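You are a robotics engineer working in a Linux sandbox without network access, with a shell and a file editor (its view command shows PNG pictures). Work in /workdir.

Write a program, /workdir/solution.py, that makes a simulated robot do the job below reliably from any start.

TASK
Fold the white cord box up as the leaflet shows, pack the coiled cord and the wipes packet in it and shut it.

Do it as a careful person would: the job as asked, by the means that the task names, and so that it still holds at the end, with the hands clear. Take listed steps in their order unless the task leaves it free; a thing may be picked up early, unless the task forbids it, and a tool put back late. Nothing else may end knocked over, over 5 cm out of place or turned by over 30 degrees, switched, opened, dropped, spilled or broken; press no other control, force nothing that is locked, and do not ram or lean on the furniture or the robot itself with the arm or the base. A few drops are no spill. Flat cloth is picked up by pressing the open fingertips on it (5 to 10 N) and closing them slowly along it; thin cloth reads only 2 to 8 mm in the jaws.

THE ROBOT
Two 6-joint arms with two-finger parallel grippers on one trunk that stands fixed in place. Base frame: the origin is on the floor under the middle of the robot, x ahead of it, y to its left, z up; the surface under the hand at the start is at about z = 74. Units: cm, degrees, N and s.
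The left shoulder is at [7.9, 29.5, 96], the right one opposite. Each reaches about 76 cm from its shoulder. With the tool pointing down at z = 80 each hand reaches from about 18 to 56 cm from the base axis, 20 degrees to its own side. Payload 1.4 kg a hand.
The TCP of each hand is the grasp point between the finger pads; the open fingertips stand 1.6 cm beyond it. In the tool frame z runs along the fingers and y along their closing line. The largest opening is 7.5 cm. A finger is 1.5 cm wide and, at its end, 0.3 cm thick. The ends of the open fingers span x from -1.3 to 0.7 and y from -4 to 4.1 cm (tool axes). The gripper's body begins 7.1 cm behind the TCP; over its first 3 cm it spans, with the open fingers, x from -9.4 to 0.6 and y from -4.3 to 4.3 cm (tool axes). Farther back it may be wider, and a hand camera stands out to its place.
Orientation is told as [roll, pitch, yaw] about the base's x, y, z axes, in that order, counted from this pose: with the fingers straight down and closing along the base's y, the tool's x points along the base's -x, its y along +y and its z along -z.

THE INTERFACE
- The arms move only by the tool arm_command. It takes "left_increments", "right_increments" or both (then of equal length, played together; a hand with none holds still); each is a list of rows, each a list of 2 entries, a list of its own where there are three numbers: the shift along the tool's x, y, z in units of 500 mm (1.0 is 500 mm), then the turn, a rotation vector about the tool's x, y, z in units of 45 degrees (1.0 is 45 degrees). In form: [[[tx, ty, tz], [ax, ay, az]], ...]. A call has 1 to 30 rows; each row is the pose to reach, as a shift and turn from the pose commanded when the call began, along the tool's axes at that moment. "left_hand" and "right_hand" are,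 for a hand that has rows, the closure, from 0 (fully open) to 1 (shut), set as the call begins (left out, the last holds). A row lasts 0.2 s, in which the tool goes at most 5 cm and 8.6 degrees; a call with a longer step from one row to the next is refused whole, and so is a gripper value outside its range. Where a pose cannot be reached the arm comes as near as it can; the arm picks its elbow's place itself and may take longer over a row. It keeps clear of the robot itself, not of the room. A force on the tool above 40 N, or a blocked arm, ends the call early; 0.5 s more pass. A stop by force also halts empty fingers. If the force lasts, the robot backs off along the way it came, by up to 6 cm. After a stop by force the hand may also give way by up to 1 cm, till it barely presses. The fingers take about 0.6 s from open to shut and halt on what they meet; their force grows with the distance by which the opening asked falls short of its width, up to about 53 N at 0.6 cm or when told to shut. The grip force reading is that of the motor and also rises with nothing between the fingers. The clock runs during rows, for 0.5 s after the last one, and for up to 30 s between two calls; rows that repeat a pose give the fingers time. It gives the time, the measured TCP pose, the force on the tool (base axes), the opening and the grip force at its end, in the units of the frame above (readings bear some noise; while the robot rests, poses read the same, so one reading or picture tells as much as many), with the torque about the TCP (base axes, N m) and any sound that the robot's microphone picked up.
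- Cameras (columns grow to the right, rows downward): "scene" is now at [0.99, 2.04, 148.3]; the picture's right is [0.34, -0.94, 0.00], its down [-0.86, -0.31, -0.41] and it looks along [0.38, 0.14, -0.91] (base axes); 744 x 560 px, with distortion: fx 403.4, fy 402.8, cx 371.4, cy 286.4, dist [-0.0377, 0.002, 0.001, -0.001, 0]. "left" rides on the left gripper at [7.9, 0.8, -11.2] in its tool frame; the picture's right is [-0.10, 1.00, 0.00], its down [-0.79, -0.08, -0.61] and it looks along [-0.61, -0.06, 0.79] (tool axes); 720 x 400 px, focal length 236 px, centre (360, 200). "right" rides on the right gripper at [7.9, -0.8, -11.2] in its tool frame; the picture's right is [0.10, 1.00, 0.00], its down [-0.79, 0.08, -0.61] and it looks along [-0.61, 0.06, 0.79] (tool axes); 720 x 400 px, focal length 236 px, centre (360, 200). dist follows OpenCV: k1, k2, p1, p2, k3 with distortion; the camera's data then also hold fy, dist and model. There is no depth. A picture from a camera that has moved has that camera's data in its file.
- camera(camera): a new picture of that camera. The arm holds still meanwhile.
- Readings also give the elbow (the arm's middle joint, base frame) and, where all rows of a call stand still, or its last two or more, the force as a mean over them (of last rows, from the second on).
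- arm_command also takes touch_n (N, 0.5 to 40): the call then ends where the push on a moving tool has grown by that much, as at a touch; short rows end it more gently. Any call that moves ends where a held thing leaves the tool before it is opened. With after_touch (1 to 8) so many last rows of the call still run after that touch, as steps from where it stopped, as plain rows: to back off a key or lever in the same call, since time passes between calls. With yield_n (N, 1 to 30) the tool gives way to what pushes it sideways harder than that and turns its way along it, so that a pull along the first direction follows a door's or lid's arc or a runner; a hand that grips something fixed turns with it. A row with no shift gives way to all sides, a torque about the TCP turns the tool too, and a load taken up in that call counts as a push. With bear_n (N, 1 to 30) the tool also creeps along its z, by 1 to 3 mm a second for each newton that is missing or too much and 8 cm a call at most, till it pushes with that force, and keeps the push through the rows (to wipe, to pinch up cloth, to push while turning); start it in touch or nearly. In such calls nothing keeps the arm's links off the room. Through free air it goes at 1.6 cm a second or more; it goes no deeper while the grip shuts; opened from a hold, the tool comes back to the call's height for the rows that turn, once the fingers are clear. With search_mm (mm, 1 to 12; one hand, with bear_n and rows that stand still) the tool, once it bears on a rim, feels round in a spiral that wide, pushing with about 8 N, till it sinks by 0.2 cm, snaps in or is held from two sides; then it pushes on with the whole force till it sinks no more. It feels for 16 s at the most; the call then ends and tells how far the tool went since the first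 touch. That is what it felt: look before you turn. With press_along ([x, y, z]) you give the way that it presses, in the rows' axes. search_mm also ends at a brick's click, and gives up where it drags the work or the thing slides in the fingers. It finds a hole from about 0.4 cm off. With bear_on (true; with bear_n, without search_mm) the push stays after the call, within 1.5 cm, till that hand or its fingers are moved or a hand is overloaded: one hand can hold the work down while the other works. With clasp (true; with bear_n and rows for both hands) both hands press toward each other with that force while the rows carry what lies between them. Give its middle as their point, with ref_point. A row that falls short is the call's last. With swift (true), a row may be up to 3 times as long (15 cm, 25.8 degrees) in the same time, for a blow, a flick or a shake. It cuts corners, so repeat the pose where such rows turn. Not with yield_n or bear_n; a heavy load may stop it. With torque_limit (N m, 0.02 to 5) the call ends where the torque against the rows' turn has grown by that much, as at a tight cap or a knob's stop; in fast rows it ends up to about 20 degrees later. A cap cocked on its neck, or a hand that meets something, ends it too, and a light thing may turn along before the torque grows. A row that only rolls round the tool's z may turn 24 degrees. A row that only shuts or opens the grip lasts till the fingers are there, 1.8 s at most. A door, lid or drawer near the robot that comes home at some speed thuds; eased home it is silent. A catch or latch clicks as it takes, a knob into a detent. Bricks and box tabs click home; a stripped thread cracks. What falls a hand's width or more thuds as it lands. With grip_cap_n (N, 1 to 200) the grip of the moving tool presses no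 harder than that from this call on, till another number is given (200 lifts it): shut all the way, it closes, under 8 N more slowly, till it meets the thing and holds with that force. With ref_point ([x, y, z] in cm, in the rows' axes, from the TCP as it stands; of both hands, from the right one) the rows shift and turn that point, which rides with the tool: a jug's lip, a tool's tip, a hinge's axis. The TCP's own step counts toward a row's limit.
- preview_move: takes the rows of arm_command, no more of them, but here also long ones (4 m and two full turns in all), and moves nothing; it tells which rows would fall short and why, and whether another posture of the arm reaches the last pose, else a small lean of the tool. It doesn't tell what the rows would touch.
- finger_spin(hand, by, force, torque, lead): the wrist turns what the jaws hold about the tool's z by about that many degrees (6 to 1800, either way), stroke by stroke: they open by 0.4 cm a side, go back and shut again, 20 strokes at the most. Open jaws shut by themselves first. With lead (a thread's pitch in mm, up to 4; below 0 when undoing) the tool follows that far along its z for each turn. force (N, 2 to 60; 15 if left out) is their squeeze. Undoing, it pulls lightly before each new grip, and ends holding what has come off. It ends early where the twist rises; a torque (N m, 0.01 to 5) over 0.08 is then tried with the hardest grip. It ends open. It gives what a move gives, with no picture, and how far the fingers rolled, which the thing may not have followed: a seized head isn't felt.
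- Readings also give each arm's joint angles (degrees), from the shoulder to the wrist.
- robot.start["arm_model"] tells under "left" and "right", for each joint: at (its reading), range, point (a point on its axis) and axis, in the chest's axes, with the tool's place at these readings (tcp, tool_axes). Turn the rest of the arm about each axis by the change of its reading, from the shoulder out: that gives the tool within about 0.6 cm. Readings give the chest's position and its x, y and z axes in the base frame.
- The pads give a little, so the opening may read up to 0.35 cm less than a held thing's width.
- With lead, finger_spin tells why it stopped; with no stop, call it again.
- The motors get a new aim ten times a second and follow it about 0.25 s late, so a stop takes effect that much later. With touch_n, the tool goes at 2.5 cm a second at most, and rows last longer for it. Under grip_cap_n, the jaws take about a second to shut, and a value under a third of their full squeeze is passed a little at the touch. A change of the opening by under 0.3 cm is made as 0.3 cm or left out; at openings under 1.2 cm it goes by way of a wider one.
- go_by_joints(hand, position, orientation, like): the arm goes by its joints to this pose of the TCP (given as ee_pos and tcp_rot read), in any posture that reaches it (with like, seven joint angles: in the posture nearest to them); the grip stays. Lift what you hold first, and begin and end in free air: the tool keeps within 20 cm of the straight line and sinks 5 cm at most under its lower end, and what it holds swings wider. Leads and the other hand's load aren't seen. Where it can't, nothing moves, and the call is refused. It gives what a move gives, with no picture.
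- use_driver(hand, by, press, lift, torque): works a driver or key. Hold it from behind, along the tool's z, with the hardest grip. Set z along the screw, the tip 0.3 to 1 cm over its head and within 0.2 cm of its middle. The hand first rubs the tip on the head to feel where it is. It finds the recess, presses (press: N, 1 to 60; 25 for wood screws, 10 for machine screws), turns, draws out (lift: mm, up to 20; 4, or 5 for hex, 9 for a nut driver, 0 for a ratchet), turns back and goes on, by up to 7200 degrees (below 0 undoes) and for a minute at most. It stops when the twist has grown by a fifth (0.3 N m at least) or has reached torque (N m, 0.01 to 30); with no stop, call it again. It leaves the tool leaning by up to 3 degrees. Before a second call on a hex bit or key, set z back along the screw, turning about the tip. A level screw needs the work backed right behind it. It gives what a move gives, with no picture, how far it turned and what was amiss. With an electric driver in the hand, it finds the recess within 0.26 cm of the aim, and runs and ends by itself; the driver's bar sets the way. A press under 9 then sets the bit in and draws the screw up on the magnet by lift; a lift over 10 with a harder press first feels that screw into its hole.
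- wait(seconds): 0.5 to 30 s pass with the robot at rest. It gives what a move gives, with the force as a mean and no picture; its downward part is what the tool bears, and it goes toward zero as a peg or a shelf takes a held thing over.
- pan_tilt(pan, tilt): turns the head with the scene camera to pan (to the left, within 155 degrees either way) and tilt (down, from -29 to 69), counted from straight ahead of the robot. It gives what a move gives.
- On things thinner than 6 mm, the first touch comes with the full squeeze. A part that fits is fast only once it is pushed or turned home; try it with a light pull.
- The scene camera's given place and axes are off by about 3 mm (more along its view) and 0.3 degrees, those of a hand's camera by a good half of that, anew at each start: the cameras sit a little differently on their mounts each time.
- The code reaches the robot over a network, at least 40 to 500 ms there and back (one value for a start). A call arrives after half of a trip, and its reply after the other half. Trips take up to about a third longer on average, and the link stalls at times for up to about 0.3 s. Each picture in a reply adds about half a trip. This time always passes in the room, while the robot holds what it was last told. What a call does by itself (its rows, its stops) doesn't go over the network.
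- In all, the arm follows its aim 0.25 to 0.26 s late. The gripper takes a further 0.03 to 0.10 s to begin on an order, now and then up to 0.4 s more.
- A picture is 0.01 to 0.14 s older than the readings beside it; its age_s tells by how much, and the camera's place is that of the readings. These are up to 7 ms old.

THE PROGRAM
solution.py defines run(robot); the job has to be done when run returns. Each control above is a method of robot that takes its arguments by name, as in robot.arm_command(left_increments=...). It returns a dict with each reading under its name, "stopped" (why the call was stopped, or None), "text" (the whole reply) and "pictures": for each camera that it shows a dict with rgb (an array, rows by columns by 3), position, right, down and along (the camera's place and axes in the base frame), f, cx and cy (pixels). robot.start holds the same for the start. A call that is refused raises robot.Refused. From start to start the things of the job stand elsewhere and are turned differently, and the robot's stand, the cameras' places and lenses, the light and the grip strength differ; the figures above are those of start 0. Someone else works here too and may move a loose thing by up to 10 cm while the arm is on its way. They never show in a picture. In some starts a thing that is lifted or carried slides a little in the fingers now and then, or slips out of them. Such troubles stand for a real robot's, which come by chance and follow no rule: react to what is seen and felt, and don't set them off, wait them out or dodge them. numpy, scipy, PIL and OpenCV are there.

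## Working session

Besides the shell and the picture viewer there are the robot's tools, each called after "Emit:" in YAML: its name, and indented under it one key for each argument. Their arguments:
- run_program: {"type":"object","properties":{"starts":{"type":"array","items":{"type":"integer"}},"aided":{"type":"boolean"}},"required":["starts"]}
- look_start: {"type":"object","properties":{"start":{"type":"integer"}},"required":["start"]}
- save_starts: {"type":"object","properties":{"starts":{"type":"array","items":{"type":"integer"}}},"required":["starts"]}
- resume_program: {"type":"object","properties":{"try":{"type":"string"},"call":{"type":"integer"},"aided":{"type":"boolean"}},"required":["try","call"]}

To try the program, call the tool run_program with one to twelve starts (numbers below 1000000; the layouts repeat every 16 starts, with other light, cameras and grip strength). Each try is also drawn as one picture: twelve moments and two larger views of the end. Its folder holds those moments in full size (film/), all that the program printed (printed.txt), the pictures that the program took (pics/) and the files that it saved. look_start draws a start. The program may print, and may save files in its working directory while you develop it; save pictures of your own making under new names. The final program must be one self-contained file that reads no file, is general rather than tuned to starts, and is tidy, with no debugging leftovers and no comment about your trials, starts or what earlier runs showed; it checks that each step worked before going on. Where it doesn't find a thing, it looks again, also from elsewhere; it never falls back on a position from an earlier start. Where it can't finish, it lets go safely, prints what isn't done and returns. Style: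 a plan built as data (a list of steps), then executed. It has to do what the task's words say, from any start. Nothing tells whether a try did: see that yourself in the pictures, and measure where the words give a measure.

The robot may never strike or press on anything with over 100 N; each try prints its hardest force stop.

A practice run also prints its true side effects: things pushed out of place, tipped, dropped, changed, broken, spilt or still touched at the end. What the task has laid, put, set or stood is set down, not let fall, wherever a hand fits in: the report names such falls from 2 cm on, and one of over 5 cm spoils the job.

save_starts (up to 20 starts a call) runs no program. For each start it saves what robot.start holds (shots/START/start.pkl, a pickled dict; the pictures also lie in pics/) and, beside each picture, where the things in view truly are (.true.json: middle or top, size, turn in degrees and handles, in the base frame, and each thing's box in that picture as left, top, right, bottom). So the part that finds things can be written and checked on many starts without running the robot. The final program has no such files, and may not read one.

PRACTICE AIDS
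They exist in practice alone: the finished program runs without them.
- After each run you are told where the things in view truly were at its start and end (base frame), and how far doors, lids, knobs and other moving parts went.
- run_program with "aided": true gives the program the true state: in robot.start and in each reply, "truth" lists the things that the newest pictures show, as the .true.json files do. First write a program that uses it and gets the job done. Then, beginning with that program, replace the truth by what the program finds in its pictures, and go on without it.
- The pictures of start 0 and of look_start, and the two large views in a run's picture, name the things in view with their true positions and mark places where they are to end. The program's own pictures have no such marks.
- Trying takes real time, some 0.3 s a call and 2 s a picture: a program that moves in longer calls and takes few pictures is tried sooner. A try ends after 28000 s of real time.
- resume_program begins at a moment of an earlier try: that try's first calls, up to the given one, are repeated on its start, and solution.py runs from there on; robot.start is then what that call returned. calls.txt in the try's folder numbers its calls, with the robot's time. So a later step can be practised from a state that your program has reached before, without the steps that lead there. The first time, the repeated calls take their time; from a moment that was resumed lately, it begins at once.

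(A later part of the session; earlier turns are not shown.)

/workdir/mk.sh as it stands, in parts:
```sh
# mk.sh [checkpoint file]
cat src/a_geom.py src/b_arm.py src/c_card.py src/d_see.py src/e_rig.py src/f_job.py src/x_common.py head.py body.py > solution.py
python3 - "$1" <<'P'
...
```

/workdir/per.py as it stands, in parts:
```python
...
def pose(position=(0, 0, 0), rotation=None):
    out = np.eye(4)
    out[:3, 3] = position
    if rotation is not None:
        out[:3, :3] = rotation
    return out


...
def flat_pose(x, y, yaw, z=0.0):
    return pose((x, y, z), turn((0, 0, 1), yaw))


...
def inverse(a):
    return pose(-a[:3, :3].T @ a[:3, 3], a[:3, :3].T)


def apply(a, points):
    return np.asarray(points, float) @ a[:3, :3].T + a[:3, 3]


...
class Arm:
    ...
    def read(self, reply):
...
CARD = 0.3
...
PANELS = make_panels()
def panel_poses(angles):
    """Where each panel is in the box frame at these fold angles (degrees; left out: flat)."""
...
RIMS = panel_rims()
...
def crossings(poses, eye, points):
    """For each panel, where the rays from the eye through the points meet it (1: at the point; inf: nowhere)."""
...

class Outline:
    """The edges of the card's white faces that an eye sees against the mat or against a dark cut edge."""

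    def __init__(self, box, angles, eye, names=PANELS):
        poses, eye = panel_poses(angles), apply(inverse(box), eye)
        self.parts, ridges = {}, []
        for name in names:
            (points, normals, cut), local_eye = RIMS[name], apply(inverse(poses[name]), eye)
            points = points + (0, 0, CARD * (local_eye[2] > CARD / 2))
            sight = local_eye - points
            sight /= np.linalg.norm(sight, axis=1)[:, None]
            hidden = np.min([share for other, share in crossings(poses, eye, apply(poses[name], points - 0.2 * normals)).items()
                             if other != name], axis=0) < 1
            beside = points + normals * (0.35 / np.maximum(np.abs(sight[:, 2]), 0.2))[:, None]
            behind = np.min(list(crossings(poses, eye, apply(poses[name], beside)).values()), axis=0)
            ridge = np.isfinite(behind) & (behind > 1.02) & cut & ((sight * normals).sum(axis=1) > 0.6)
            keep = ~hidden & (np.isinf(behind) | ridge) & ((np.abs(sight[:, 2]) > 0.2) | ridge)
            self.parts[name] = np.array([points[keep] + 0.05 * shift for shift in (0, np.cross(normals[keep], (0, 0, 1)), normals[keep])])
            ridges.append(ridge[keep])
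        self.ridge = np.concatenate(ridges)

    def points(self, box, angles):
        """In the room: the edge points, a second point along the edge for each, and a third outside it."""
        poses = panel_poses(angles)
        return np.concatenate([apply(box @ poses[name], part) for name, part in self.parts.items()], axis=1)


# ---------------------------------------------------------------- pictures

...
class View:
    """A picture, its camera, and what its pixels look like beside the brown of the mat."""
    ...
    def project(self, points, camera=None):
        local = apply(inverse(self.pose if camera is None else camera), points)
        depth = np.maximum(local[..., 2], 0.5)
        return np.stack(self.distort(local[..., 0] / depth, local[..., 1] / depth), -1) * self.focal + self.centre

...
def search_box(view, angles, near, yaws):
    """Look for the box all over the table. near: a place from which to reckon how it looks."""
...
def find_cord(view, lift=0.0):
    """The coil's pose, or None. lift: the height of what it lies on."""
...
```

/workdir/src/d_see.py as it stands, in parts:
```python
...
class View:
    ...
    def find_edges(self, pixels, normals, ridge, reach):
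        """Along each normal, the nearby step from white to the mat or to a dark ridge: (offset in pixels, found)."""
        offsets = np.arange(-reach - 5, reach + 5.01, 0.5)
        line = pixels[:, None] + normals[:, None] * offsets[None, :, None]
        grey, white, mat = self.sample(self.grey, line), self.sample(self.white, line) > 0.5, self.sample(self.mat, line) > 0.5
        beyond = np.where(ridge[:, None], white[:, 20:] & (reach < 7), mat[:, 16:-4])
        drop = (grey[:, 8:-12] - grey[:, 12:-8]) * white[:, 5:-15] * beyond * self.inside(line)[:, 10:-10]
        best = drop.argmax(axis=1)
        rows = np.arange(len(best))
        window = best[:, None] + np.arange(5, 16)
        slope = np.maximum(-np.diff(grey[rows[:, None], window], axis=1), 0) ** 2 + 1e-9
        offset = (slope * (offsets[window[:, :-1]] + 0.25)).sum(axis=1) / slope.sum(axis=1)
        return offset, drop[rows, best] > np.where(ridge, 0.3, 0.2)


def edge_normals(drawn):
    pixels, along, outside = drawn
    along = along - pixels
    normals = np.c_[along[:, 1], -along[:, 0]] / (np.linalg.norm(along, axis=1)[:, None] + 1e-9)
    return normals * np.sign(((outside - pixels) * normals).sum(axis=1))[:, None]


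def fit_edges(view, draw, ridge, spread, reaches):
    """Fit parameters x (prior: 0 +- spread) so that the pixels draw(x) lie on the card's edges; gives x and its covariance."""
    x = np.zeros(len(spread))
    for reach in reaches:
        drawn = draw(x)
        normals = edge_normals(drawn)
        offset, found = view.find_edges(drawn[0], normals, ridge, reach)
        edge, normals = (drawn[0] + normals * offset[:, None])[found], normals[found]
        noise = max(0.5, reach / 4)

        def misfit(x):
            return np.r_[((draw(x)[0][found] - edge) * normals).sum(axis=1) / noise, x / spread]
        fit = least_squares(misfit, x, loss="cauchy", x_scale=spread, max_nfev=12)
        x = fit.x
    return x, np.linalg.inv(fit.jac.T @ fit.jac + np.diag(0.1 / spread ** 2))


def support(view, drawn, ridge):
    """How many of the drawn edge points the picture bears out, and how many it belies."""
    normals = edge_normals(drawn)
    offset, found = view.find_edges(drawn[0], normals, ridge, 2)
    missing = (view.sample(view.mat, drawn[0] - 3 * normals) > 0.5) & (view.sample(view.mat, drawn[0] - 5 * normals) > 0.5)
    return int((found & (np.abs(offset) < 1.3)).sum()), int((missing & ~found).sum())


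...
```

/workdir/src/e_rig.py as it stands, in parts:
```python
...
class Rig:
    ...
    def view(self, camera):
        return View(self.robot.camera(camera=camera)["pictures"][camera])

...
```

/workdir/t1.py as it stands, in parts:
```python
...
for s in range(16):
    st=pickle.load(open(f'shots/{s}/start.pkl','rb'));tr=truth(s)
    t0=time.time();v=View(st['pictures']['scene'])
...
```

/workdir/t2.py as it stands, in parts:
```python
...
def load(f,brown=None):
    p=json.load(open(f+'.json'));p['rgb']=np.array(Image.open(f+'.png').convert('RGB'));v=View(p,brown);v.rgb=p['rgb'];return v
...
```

```bash
cd /workdir && cut -c1-150 runs/035_start4/printed.txt | head -40; echo; cut -c1-150 runs/038_start4/printed.txt | head -30; echo;  cut -c1-150 runs/049_start4/printed.txt | head -60
```

```text
pinched 0 r [10.2  8.5  1.8] F[ 5.  3. -2.] w2.2 | Ls80.8 Rs82.8 Rf-0.8 Lb-0.8 Rb-0.7 Lw1.2 Rw0.7 | 32.5 1.3 74.2 y-3.5 t0
last 165 r [2.3 7.7 2.3] F[ 3.  4. -1.] w0.2 | Ls80.8 Rs86.6 Rf-0.7 Lb-0.8 Rb163.9 F1.3 B-3.7 D2.7 Lw1.2 Rw0.6 | 32.5 1.3 74.3 y-3.5 t1
 r [6.  4.3 7.9] F[-1. -1. -3.] w2.4 | Ls80.8 Rs75.0 Rf-0.7 Lb-0.8 Rb92.6 F1.1 Lw1.2 Rw0.6 | 32.5 1.3 74.2 y-3.5 t0
pinched 0 l [9.8 8.5 1.6] F[ 6. -3.  2.] w0.2 | Ls85.6 Rs75.0 Lf-0.7 Lb-0.7 Rb92.6 F1.0 Lw1.2 Rw0.6 | 32.5 1.3 74.2 y-3.5 t0
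last 165 l [2.9 7.5 2.2] F[ 5. -5. -4.] w0.2 | Ls83.7 Rs75.0 Lf-0.7 Lb161.5 Rb92.6 F2.0 B-7.4 D5.4 Lw1.1 Rw0.6 | 32.5 1.3 74.4 y-3.5 t2
 l [6.1 4.4 7.7] F[ 1.  0. -3.] w2.4 | Ls73.4 Rs75.0 Lf-0.7 Lb92.0 Rb92.6 F1.1 Lw1.1 Rw0.9 | 32.4 1.2 74.2 y-3.3 t0
[be] | Ls73.4 Rs75.0 Lf-0.7 Lb92.0 Rb92.6 F1.1 Lw1.1 Rw0.9 | 32.4 1.2 74.2 y-3.3 t0
 l [-1.7  8.8  7.6] F[10. -0.  1.] w0.2 | Ls87.5 Rs75.0 Lf-1.4 Lb17.1 Rb92.5 F2.3 T8.7 B-1.1 Lw1.1 Rw0.9 | 24.6 1.0 76.8 y14.5 t23
[turned] | Ls82.0 Rs75.0 Lf-1.3 Rf-0.7 Lb44.2 Rb92.5 F-1.1 Lw1.1 Rw0.9 | 25.4 0.7 74.2 y12.4 t0
Traceback (most recent call last):
  File "solution.py", line 824, in run
    try: exp(job)
         ~~~^^^^^
  File "solution.py", line 841, in exp
    job.fold_front_ears();ck(job,'fe')
    ~~~~~~~~~~~~~~~~~~~^^
  File "solution.py", line 675, in fold_front_ears
    self.fold_ear("right", "left front ear")
    ~~~~~~~~~~~~~^^^^^^^^^^^^^^^^^^^^^^^^^^^
  File "solution.py", line 650, in fold_ear
    first = next(angle for angle in range(0, 60, 3)
StopIteration

wipes packet [33.5, -21.0, 74.8] 142.0 0
took r [ 2.3 22.1  0.4] F[4. 1. 1.] w4.1 | Ls73.4 Rs75.0 Lf-0.7 Rf-0.7 Lb92.0 Rb92.6 F1.1 Lw1.1 Rw0.9 | 32.4 1.2 74.2 y-3.3 t0
coiled cord [48.0, 26.0, 74.8] 103.0 0
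took l [13.6 29.4  0.2] F[6. 1. 1.] w1.4 | Ls73.4 Rs75.0 Lf-0.7 Lb92.0 Rb92.6 Lw1.1 Rw0.9 | 32.4 1.2 74.2 y-3.4 t0
wipes packet [51.4, -22.1, 74.8] 180.0 0
coiled cord [47.8, 42.6, 74.8] 104.0 0
[parked] | Rs75.0 Rf-0.7 Lb92.0 Rb92.6 Lw1.1 Rw0.9 | 32.4 1.2 74.2 y-3.5 t0
took r [0.  8.5 2.2] F[-0. -1.  0.] w0.2 | Ls73.4 Rs86.1 Lf-0.7 Rf-0.7 Lb92.0 Rb92.6 F0.8 Rw0.9 | 32.4 1.3 74.2 y-3.3 t0
 r [9.2 1.6 2.6] F[-7. -6. -0.] w0.2 | Ls73.4 Rs85.2 Rf-0.7 Lb92.0 Rb92.5 F0.8 Rw0.9 | 32.8 -0.7 74.3 y88.6 t1
[turned] | Ls73.4 Rs83.1 Rf-0.7 Lb92.0 Rb92.5 F0.8 Rw0.9 | 32.8 -0.9 74.2 y89.6 t0
pinched 18 r [-7.2 10.   1.9] F[-5. -3.  2.] w0.2 | Ls86.1 Lf18.1 Lb92.0 Rb92.5 F0.5 Lw1.1 Rw0.9 P0.3 | 32.7 -0.9 74.2 y89.3 t0
last 165 r [-7.2  1.4  3.5] F[ 1.  1. 10.] w0.2 | Ls89.7 Lf163.6 Lb92.0 Rb92.5 F0.5 B12.4 Lw1.1 Rw0.9 P0.3 | 32.7 -0.7 75.5 y89.2 t12
 r [-4.1  5.6  8.1] F[-1. -0. -3.] w2.5 | Ls82.4 Lf92.8 Lb92.0 Rb92.5 F0.5 B-0.5 D0.4 Lw1.1 Rw0.9 P0.3 | 32.7 -0.9 74.2 y89.3 t0
pinched 0 r [ 8.5 10.2  2.3] F[ 5.  3. -1.] w0.2 | Rs86.4 Rf-0.5 Lb92.0 Rb92.5 F0.5 Lw1.1 Rw0.9 P0.4 | 32.6 -0.9 74.2 y89.0 t0
last 165 r [6.4 2.4 2.6] F[-7. -8.  1.] w0.2 | Rs84.9 Lf92.7 Rf151.1 Lb92.0 Rb92.5 F0.5 B1.6 Lw1.0 Rw0.9 P0.4 | 32.2 -0.8 74.3 y87.6 t2
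 r [4.6 5.7 7.9] F[-1. -0. -3.] w2.5 | Rs83.3 Lf92.7 Rf90.0 Lb92.0 Rb92.5 F0.5 Lw1.0 Rw0.8 P0.3 | 32.1 -0.8 74.2 y87.6 t0
[fe] | Rs83.3 Lf92.7 Rf90.0 Lb92.0 Rb92.5 F0.5 Lw1.0 Rw0.8 P0.3 | 32.1 -0.8 74.2 y87.6 t0
took l [8.5 2.  1.9] F[-1.  2.  3.] w0.2 | Ls82.2 Rs85.9 Lf92.7 Rf90.0 Lb92.0 Rb92.5 F0.4 Rw0.8 | 31.8 -0.8 74.1 y87.5 t0
lifted r [ 3.8 19.1  2.2] F[-2.  1.  2.] w0.0 | Ls82.1 Rs86.7 Lf92.7 Rf90.0 Lb92.0 Rb92.5 F0.5 Rw0.8 | 30.6 -0.5 76.7 y86.8 t13
under r [ 1.7 14.3  1. ] F[ 4. -3. -4.] w0.0 | Ls82.1 Rs87.3 Lf92.7 Rf90.0 Lb92.0 Rb92.5 F1.2 Rw0.8 | 31.0 -0.4 76.6 y87.4 t14
held r [ 2.5 14.9  1. ] F[ 3. -2. -4.] w0.0 | Ls82.0 Rs83.3 Lf92.7 Rf90.0 Lb92.0 Rb92.5 F9.6 T5.0 I4.2 Lw1.0 | 31.8 0.0 74.1 y86.9 t0
[under] | Ls82.0 Rs83.3 Lf92.7 Rf90.0 Lb92.0 Rb92.5 F9.6 T5.0 I4.2 Lw1.0 | 31.8 0.0 74.1 y86.9 t0
up r [0.4 5.7 8.8] F[-4. -5.  1.] w0.0 | Ls82.0 Rs83.3 Lf92.7 Rf90.0 Lb92.0 Rb92.5 F88.5 T7.4 I6.4 Lw1.0 | 31.8 0.0 74.1 y86.7 t0
open r [0.5 6.4 8.6] F[-6. -3. -0.] w5.0 | Ls81.9 Rs83.0 Lf97.2 Rf90.8 Lb92.0 Rb92.5 F72.4 T1.9 I1.3 Lw1.0 | 31.8 0.0 74.1 y86.7 t0
flat r [-0.8  6.5  3.3] F[ 2. -1.  3.] w5.0 | Ls81.9 Rs83.0 Lf97.1 Rf90.6 Lb92.0 Rb92.5 F61.6 T2.0 I1.7 Lw1.0 | 31.8 0.0 74.1 y86.7 t0
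110 r [-0.7  6.4  2.4] F[-4. -5.  0.] w5.0 | Ls81.9 Rs83.0 Lf97.1 Rf90.6 Lb92.0 Rb92.5 F64.3 T2.4 I2.0 Lw1.0 | 31.8 0.0 74.1 y86.7 t0
125 r [-0.3  5.5  2.7] F[-5. -6.  1.] w4.3 | Ls81.9 Rs83.0 Lf97.1 Rf90.6 Lb92.0 Rb92.5 F73.1 T2.9 I2.4 Lw1.0 | 31.8 0.0 74.1 y86.7 t0
140 r [-0.1  5.5  2.5] F[-5. -5.  2.] w3.6 | Ls81.9 Rs83.0 Lf97.1 Rf90.6 Lb92.0 Rb92.5 F77.3 T3.4 I2.8 Lw1.0 | 31.8 0.0 74.1 y86.7 t0
155 r [-0.1  5.9  2.2] F[-5. -7.  2.] w2.7 | Ls81.9 Rs83.0 Lf97.1 Rf90.6 Lb92.0 Rb92.5 F79.6 T3.6 I2.8 Lw1.0 | 31.8 0.0 74.1 y86.7 t0
shut r [0.1 6.2 2.2] F[1. 3. 8.] w0.2 | Ls81.9 Rs82.9 Lf97.1 Rf94.6 Lb92.0 Rb92.5 F90.9 T-1.7 I-1.7 Lw1.0 | 31.8 0.0 74.1 y86.9 t0

[ 0.05 -0.24 -0.03]
[-0.22  0.29  0.11]
2.2 2.5 0 [-0.  2.  0.] g6 r [0.2 4.9 2.4] F[-4. -4.  1.] w2.2 | Ls90 Rs90 F89 T97 I62 | 32.4 0.3 75.0 y88.0 t4
1.4 2.5 0 [-1. -1.  1.] g18 r [-0.1  5.9  2.6] F[ 4.  4. -3.] w1.6 | Ls90 Rs90 F89 T79 I89 B4 | 32.0 -0.1 74.8 y88.4 t5
0.8 2.5 0 [-1.  2.  1.] g20 r [0.2 6.  2.4] F[ 3.  3. -3.] w0.9 | Ls89 Rs89 F90 T77 I103 | 32.3 0.0 75.1 y88.4 t1
0.8 1.8 1 [-1.  1.  2.] g20 r [0.  6.  1.8] F[-1. -1.  1.] w0.9 | Ls89 Rs89 F90 T77 I103 | 32.2 0.1 74.5 y88.6 t1
0.8 1.2 1 [-1.  1.  1.] g20 r [-0.1  6.1  1.3] F[ 0. -1.  4.] w0.9 | Ls89 Rs89 F90 T78 I103 | 32.0 0.0 74.2 y88.6 t0
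[fw] | Ls89 Rs89 F90 T79 I100 | 32.0 0.0 74.2 y88.3 t0
took r [-0.2  6.   2. ] F[5. 4. 0.] w0.9 |  | 32.0 -0.1 74.2 y88.4 t0
tilted l [ 0.1 29.2  2.2] F[-4. -3.  2.] w0.0 |  | 38.0 -6.8 75.0 y90.2 t8
   SOUND 387 heard: click, click
held l [-0.3 24.5  0.7] F[ 4.  3. -4.] w0.0 | B5 D4 | 38.2 -6.5 74.1 y90.0 t0
up l [-0.2  4.1 17.8] F[-7.  5. -2.] w0.0 | B89 D11 P3 | 38.2 -6.5 74.1 y90.0 t0
back l [-0.  19.7 11.4] F[-0.  0.  3.] w0.0 | B46 | 38.2 -6.5 74.1 y90.0 t0
[lid] | B46 | 38.2 -6.5 74.1 y90.0 t0
at l [10.5 14.7  9.1] F[ 3.  0. -2.] w6.0 | B46 | 38.2 -6.5 74.1 y90.2 t0
pinched 0 l [10.4 14.7  9.2] F[ 3. -0. -0.] w0.2 | B46 | 38.2 -6.5 74.1 y90.2 t0
last 153 l [ 5.9 11.2 11.6] F[10. -4.  0.] w0.2 | B60 D4 Rw147 P-14 | 38.0 -6.3 74.2 y91.6 t0
 l [ 8.9 16.5 14.6] F[-1. -0. -2.] w3.0 | B45 Rw87 P-3 | 38.0 -6.2 74.1 y90.4 t0
[rw] | B45 Rw87 P-3 | 38.0 -6.2 74.1 y90.4 t0
FAIL the left arm cannot reach [28.1 15.6 90.9]
 | B45 Rw87 P-3 | 38.0 -6.2 74.1 y90.4 t0
```

```bash
cd /workdir && python3 - <<'P'
import re
s=open('src/c_card.py').read()
a=s.index('class Outline')
s=s[:a]+'''class Outline:
    """The edges that an eye sees from white card to the mat, or to the dark cut edge of a panel that stands before it."""

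    def __init__(self, box, angles, eye, names=PANELS):
        poses, eye = panel_poses(angles), apply(inverse(box), eye)
        self.parts, ridges = {}, []
        for name in names:
            (points, normals, cut), local_eye = RIMS[name], apply(inverse(poses[name]), eye)
            face = CARD * (local_eye[2] > CARD / 2)
            sight = local_eye - points
            sight /= np.linalg.norm(sight, axis=1)[:, None]
            within = apply(poses[name], points - 0.2 * normals + (0, 0, face))
            hidden = np.min([share for other, share in crossings(poses, eye, within).items() if other != name], axis=0) < 1
            beside = points + (0, 0, face) + normals * (0.35 / np.maximum(np.abs(sight[:, 2]), 0.04))[:, None]
            behind = np.min(list(crossings(poses, eye, apply(poses[name], beside)).values()), axis=0)
            ridge = np.isfinite(behind) & (behind > 1.02) & cut & ((sight * normals).sum(axis=1) > 0.6)
            keep = ~hidden & (ridge | np.isinf(behind) & (np.abs(sight[:, 2]) > 0.2))
            points = points + np.outer(np.where(ridge, CARD - face, face), (0, 0, 1))
            dark = np.where(ridge[:, None], (0, 0, 2 * face / CARD - 1), normals)
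            self.parts[name] = np.array([(points + 0.05 * shift)[keep] for shift in (0, np.cross(normals, (0, 0, 1)), dark)])
            ridges.append(ridge[keep])
        self.ridge = np.concatenate(ridges)

    def points(self, box, angles):
        """In the room: the edge points, a second point along the edge for each, and a third on its dark side."""
        poses = panel_poses(angles)
        return np.concatenate([apply(box @ poses[name], part) for name, part in self.parts.items()], axis=1)
'''
open('src/c_card.py','w').write(s)
s=open('src/d_see.py').read()
a=s.index('def fit_edges');b=s.index('def support')
s=s[:a]+'''def fit_edges(view, draw, ridge, spread, reaches):
    """Fit parameters x (prior: 0 +- spread) so that the pixels draw(x) lie on the card's edges; gives x and its covariance."""
    x = np.zeros(len(spread))
    for reach in reaches:
        drawn = draw(x)
        normals = edge_normals(drawn)
        offsets, found = view.find_edges(drawn[0], normals, ridge, reach)
        slopes = 50 * np.array([((draw(x + nudge)[0] - drawn[0]) * normals).sum(axis=1)[found] for nudge in np.diag(spread / 50)]).T
        offsets, step = offsets[found], np.zeros(len(x))
        for noise in max(0.5, reach / 4) * np.array([3, 2, 1.5, 1, 1, 1]):
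            weights = 1 / (noise ** 2 + (offsets - slopes @ step) ** 2)
            covariance = np.linalg.inv(slopes.T @ (slopes * weights[:, None]) + np.eye(len(x)))
            step = covariance @ (slopes.T @ (weights * offsets) - x / spread)
        x = x + step * spread
    return x, covariance * np.outer(spread, spread)


'''+s[b:]
s=s.replace("beyond = np.where(ridge[:, None], white[:, 20:] & (reach < 7), mat[:, 16:-4])","beyond = np.where(ridge[:, None], reach < 7, mat[:, 16:-4])")
open('src/d_see.py','w').write(s)
P
cat src/a_geom.py src/b_arm.py src/c_card.py src/d_see.py > per.py; python3 t2.py
```

```text
[[109, 91, 77], [96, 80, 68], [123, 103, 87], [99, 83, 70], [96, 80, 68], [100, 83, 71], [101, 85, 72], [109, 92, 78]]
035 151 [32.98  1.18] -3.6 Ls80 Rs82 (184, 0) 245 scan {'Ls': 80.0, 'Rs': 80.0, 'Rb': 4.0, 'Lb': 0.0} 0.1 0.4
035 174 [32.97  1.19] -3.6 Ls80 Rs74 Rb91 (175, 5) 265 scan {'Rb': 88.0, 'Lb': 0.0} 0.1 0.1
038 232 [32.91  1.14] -3.5 Ls73 Rs74 Lb91 Rb91 (221, 4) 282 scan {'Rb': 92.0, 'Lb': 92.0, 'Rf': 0.0, 'Lf': 0.0} 0.1 0.2
038 254 [33.45 -1.1 ] 89.8 Ls72 Rs83 Lb90 Rb90 (272, 0) 284 scan {'Rs': 84.0, 'Ls': 116.0, 'Rf': 0.0, 'Lf': 104.0, 'Lb': 88.0, 'Rb': 120.0} 0.1 0.6
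038 303 [32.72 -1.03] 87.4 Ls82 Rs83 Lb90 Rb91 Lf93 Rf91 (250, 0) 304 scan {'Rf': 92.0, 'Lf': 92.0, 'F': 0.0} 0.2 0.5
040 326 [32.8  -0.15] 88.2 Ls80 Rs85 Lb88 Rb92 Lf87 Rf84 (206, 2) 305 scan {'Rf': 84.0, 'Lf': 88.0, 'F': 10.0} 0.2 0.5
049 424 [32.54 -0.3 ] 88.5 Ls89 Rs89 Lb89 Rb88 Lf88 Rf88 F90 T82 I98 (193, 0) 282 scan {'F': 90.0, 'B': 0.0} 0.2 1.0
052 510 [38.5  -6.29] 91.3 Ls88 Rs89 Lb90 Rb89 Lf87 Rf88 F90 T82 I98 B39 D2 Lw88 Rw87 P49 (216, 1) 248 scan {'B': 40.0, 'Lw': 88.0, 'Rw': 88.0, 'P': 96.0} 0.2 0.8
057 594 [33.12  2.97] 89.9 Ls92 Rs92 Lb92 Rb92 Lf90 Rf88 F87 T82 I98 B88 D94 Lw89 Rw88 P88 (106, 0) 180 scan {'D': 92.0, 'B': 88.0} 0.1 0.6
```

View /workdir/v/a.png

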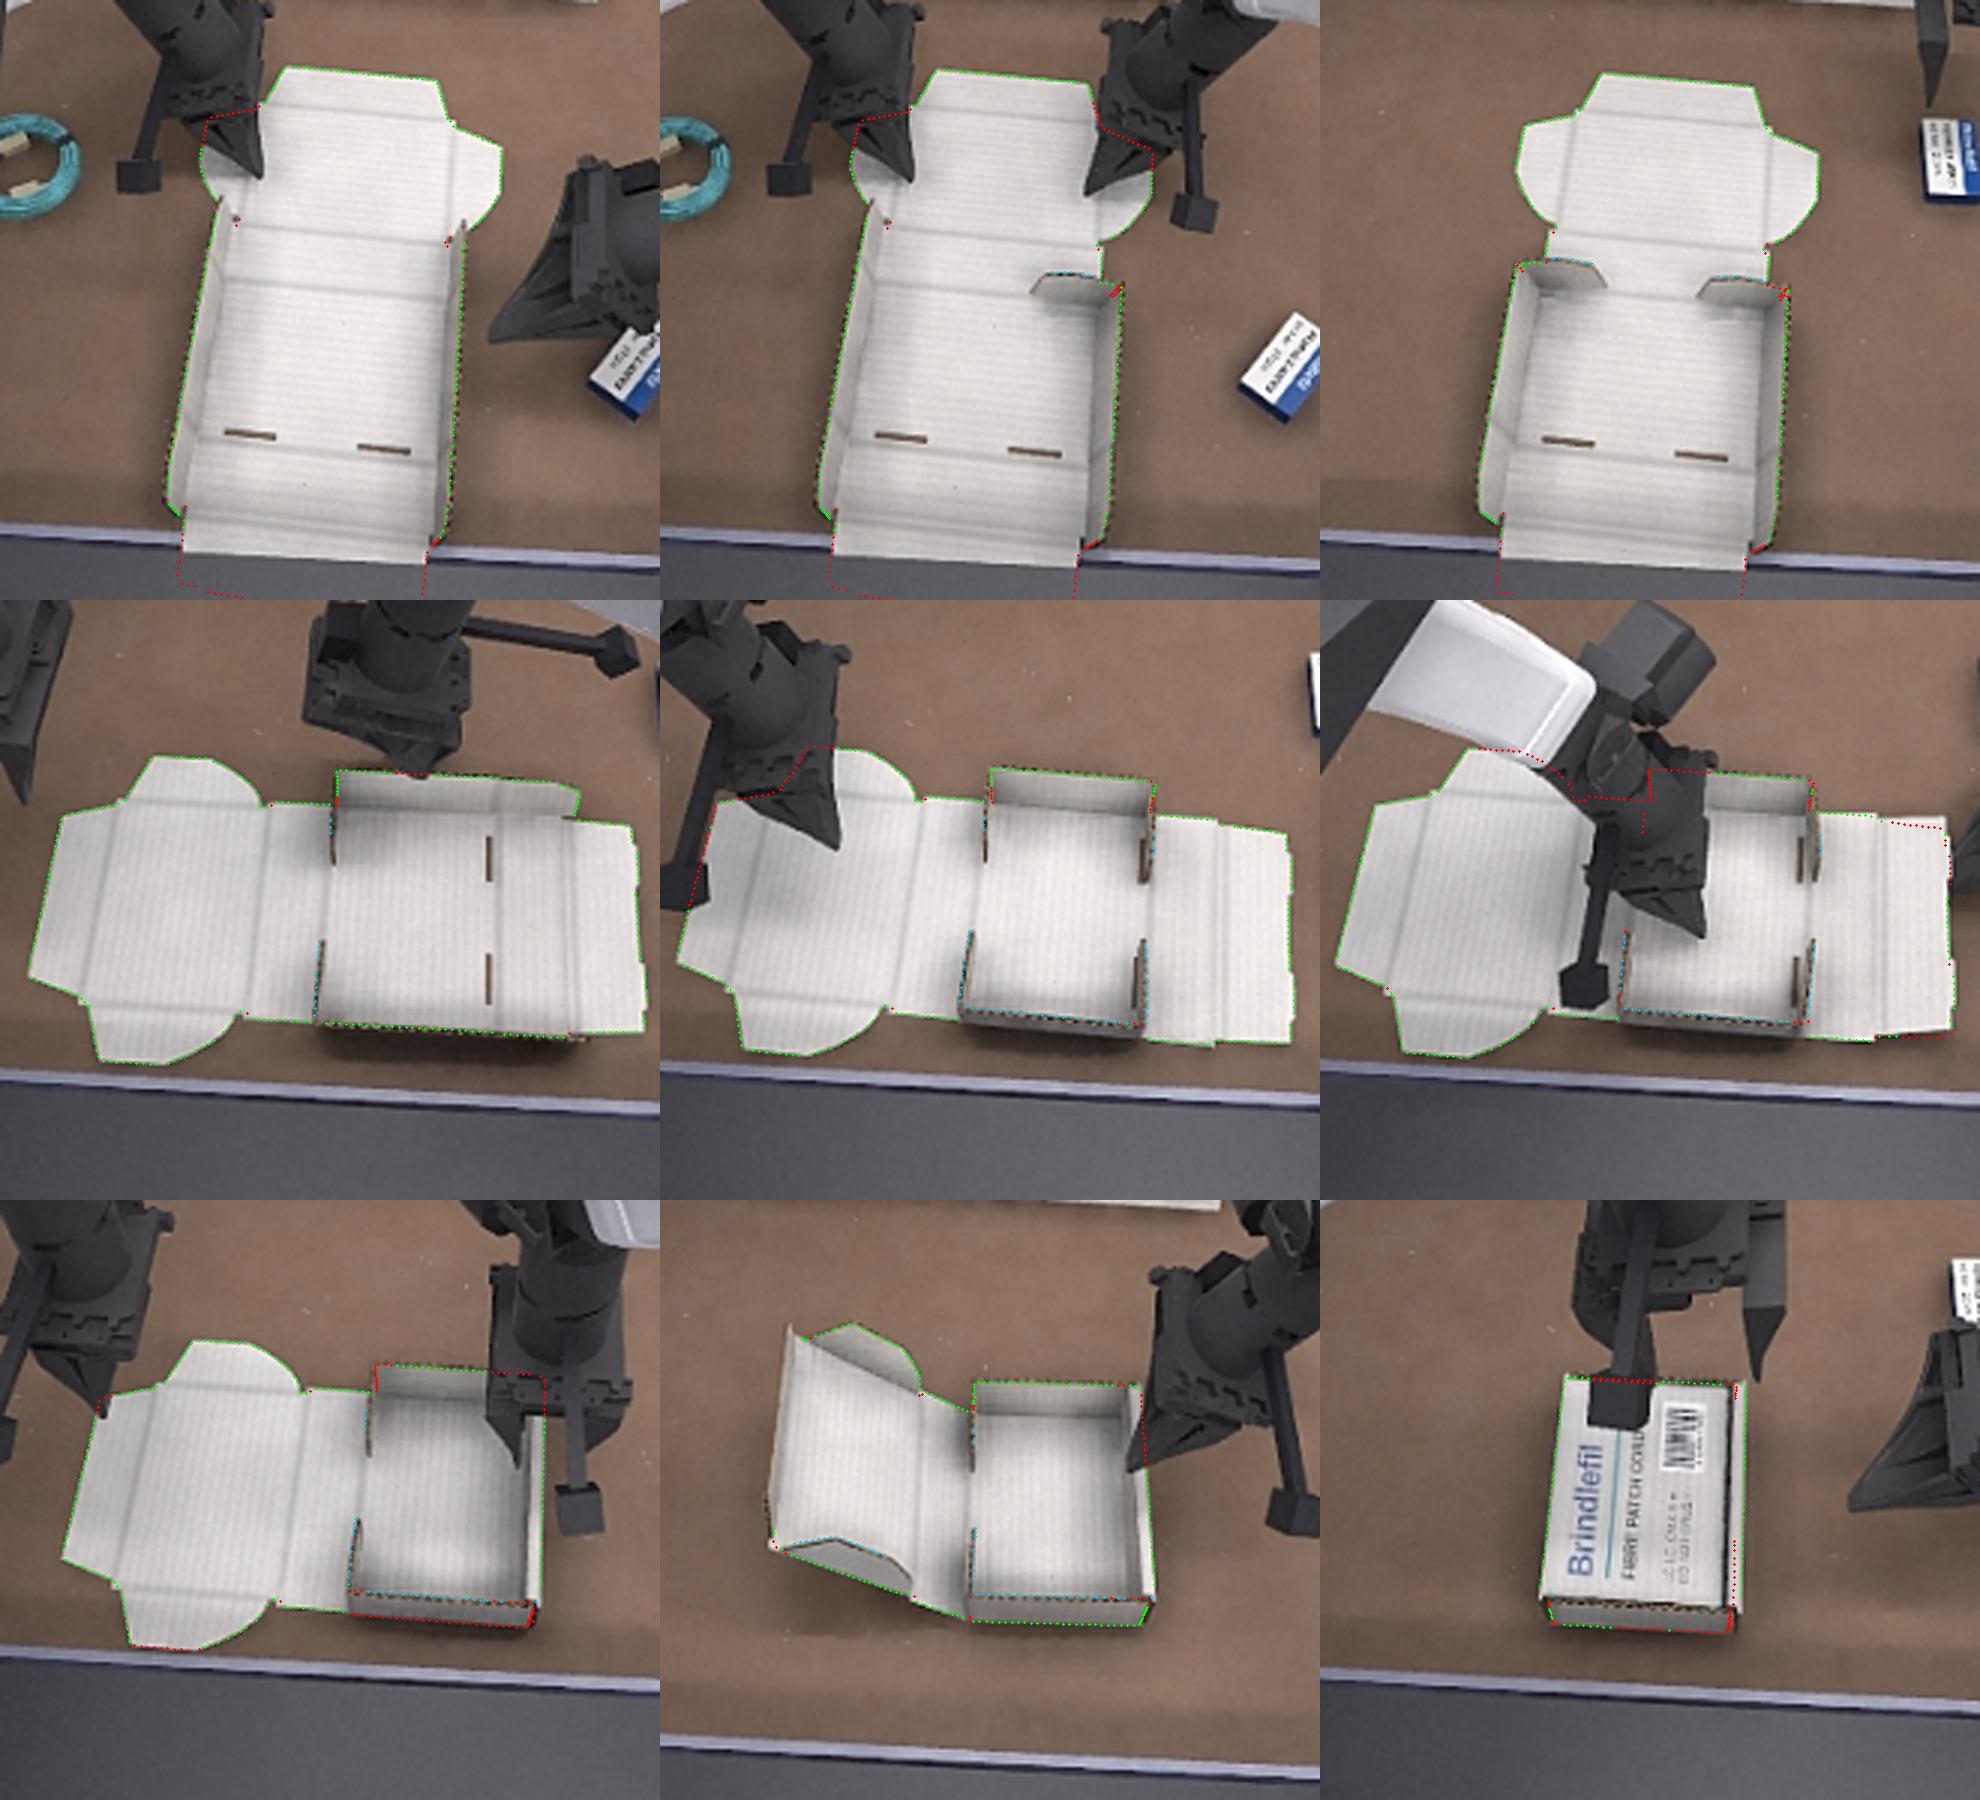

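```bash
cd /workdir && cat > t3.py <<'P'
import pickle,json,time
from per import *
np.set_printoptions(precision=2,suppress=True,linewidth=200)
T=[]
for s in range(16):
    st=pickle.load(open(f'shots/{s}/start.pkl','rb'))
    v=View(st['pictures']['scene'])
    box,_=search_box(v,{},(38,5),range(-180,180,6))
    o=Outline(box,{},v.pose[:3,3])
    def draw(x):
        d=v.project(o.points(box@flat_pose(*x[:3]),{}),pose((0,0,x[3]))@v.pose)
        return d+x[4]*edge_normals(d)
    x,c=fit_edges(v,draw,o.ridge,np.array([1,1,3,.7,.5]),(3,2,2))
    x2,c2=fit_edges(v,lambda x:draw(np.r_[x,0]),o.ridge,np.array([1,1,3,.7]),(3,2,2))
    print(s,x,np.sqrt(np.diag(c))[3:],x2[3].round(2))
    p=st['pictures']['left'];h=View(p);c=find_cord(h)
    if c is not None:
        q=h.project(c[:3,3]).astype(int)
        if 50<q[0]<670 and 50<q[1]<350: T.append(cv2.resize(np.array(p['rgb'])[q[1]-50:q[1]+50,q[0]-50:q[0]+50],None,fx=3,fy=3,interpolation=cv2.INTER_CUBIC))
T=T[:8]
while len(T)%4: T.append(T[0]*0)
cv2.imwrite('v/a.png',np.vstack([np.hstack(T[i:i+4]) for i in range(0,len(T),4)])[...,::-1])
print([t for t in json.load(open('shots/4/pics/000_left.true.json'))['things'] if 'cord' in t['name'] and 'box' not in t['name'] or 'wipes' in t['name']][:3])
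P
python3 t3.py
```

```text
0 [ 0.27 -0.33 -0.01  0.78  0.36] [0.11 0.09] 0.4
1 [-0.71  0.22  0.13 -0.92 -0.08] [0.21 0.15] -0.81
2 [ 0.3  -0.17  0.22  0.5  -0.08] [0.16 0.11] 0.6
3 [ 0.27 -0.03  0.01  0.47 -0.  ] [0.12 0.1 ] 0.47
4 [-0.02 -0.    0.01 -0.03 -0.06] [0.13 0.11] 0.04
5 [-0.47 -0.04 -0.17 -0.67 -0.1 ] [0.15 0.13] -0.56
6 [-0.06  0.01  0.   -0.08  0.02] [0.3  0.21] -0.11
7 [0.06 0.01 0.01 0.12 0.02] [0.16 0.12] 0.09
8 [ 0.05  0.02 -0.01  0.11  0.08] [0.17 0.15] 0.02
9 [ 0.22  0.18  0.03  0.45 -0.1 ] [0.16 0.11] 0.59
10 [0.12 0.02 0.   0.23 0.13] [0.16 0.13] 0.08
11 [-0.11  0.03  0.01 -0.22 -0.1 ] [0.13 0.1 ] -0.1
12 [-0.04 -0.01  0.   -0.06 -0.01] [0.14 0.11] -0.05
13 [-0.13  0.   -0.03 -0.21 -0.02] [0.13 0.12] -0.19
14 [-0.17 -0.03 -0.04 -0.28 -0.01] [0.19 0.14] -0.27
15 [-0.15 -0.06  0.01 -0.31 -0.05] [0.11 0.1 ] -0.25
[{'name': 'coiled cord', 'centre': [48.0, 26.0, 74.8], 'size': [9.2, 9.2, 1.6], 'yaw': 103.0, 'tilt': 0, 'foot_top_z': [74.0, 75.6], 'box': [395, 169, 425, 213]}, {'name': 'wipes packet', 'centre': [33.4, -21.0, 74.8], 'size': [7.0, 4.2, 1.7], 'yaw': 142.0, 'tilt': 0, 'foot_top_z': [74.0, 75.7], 'box': [117, 146, 154, 193]}]
```

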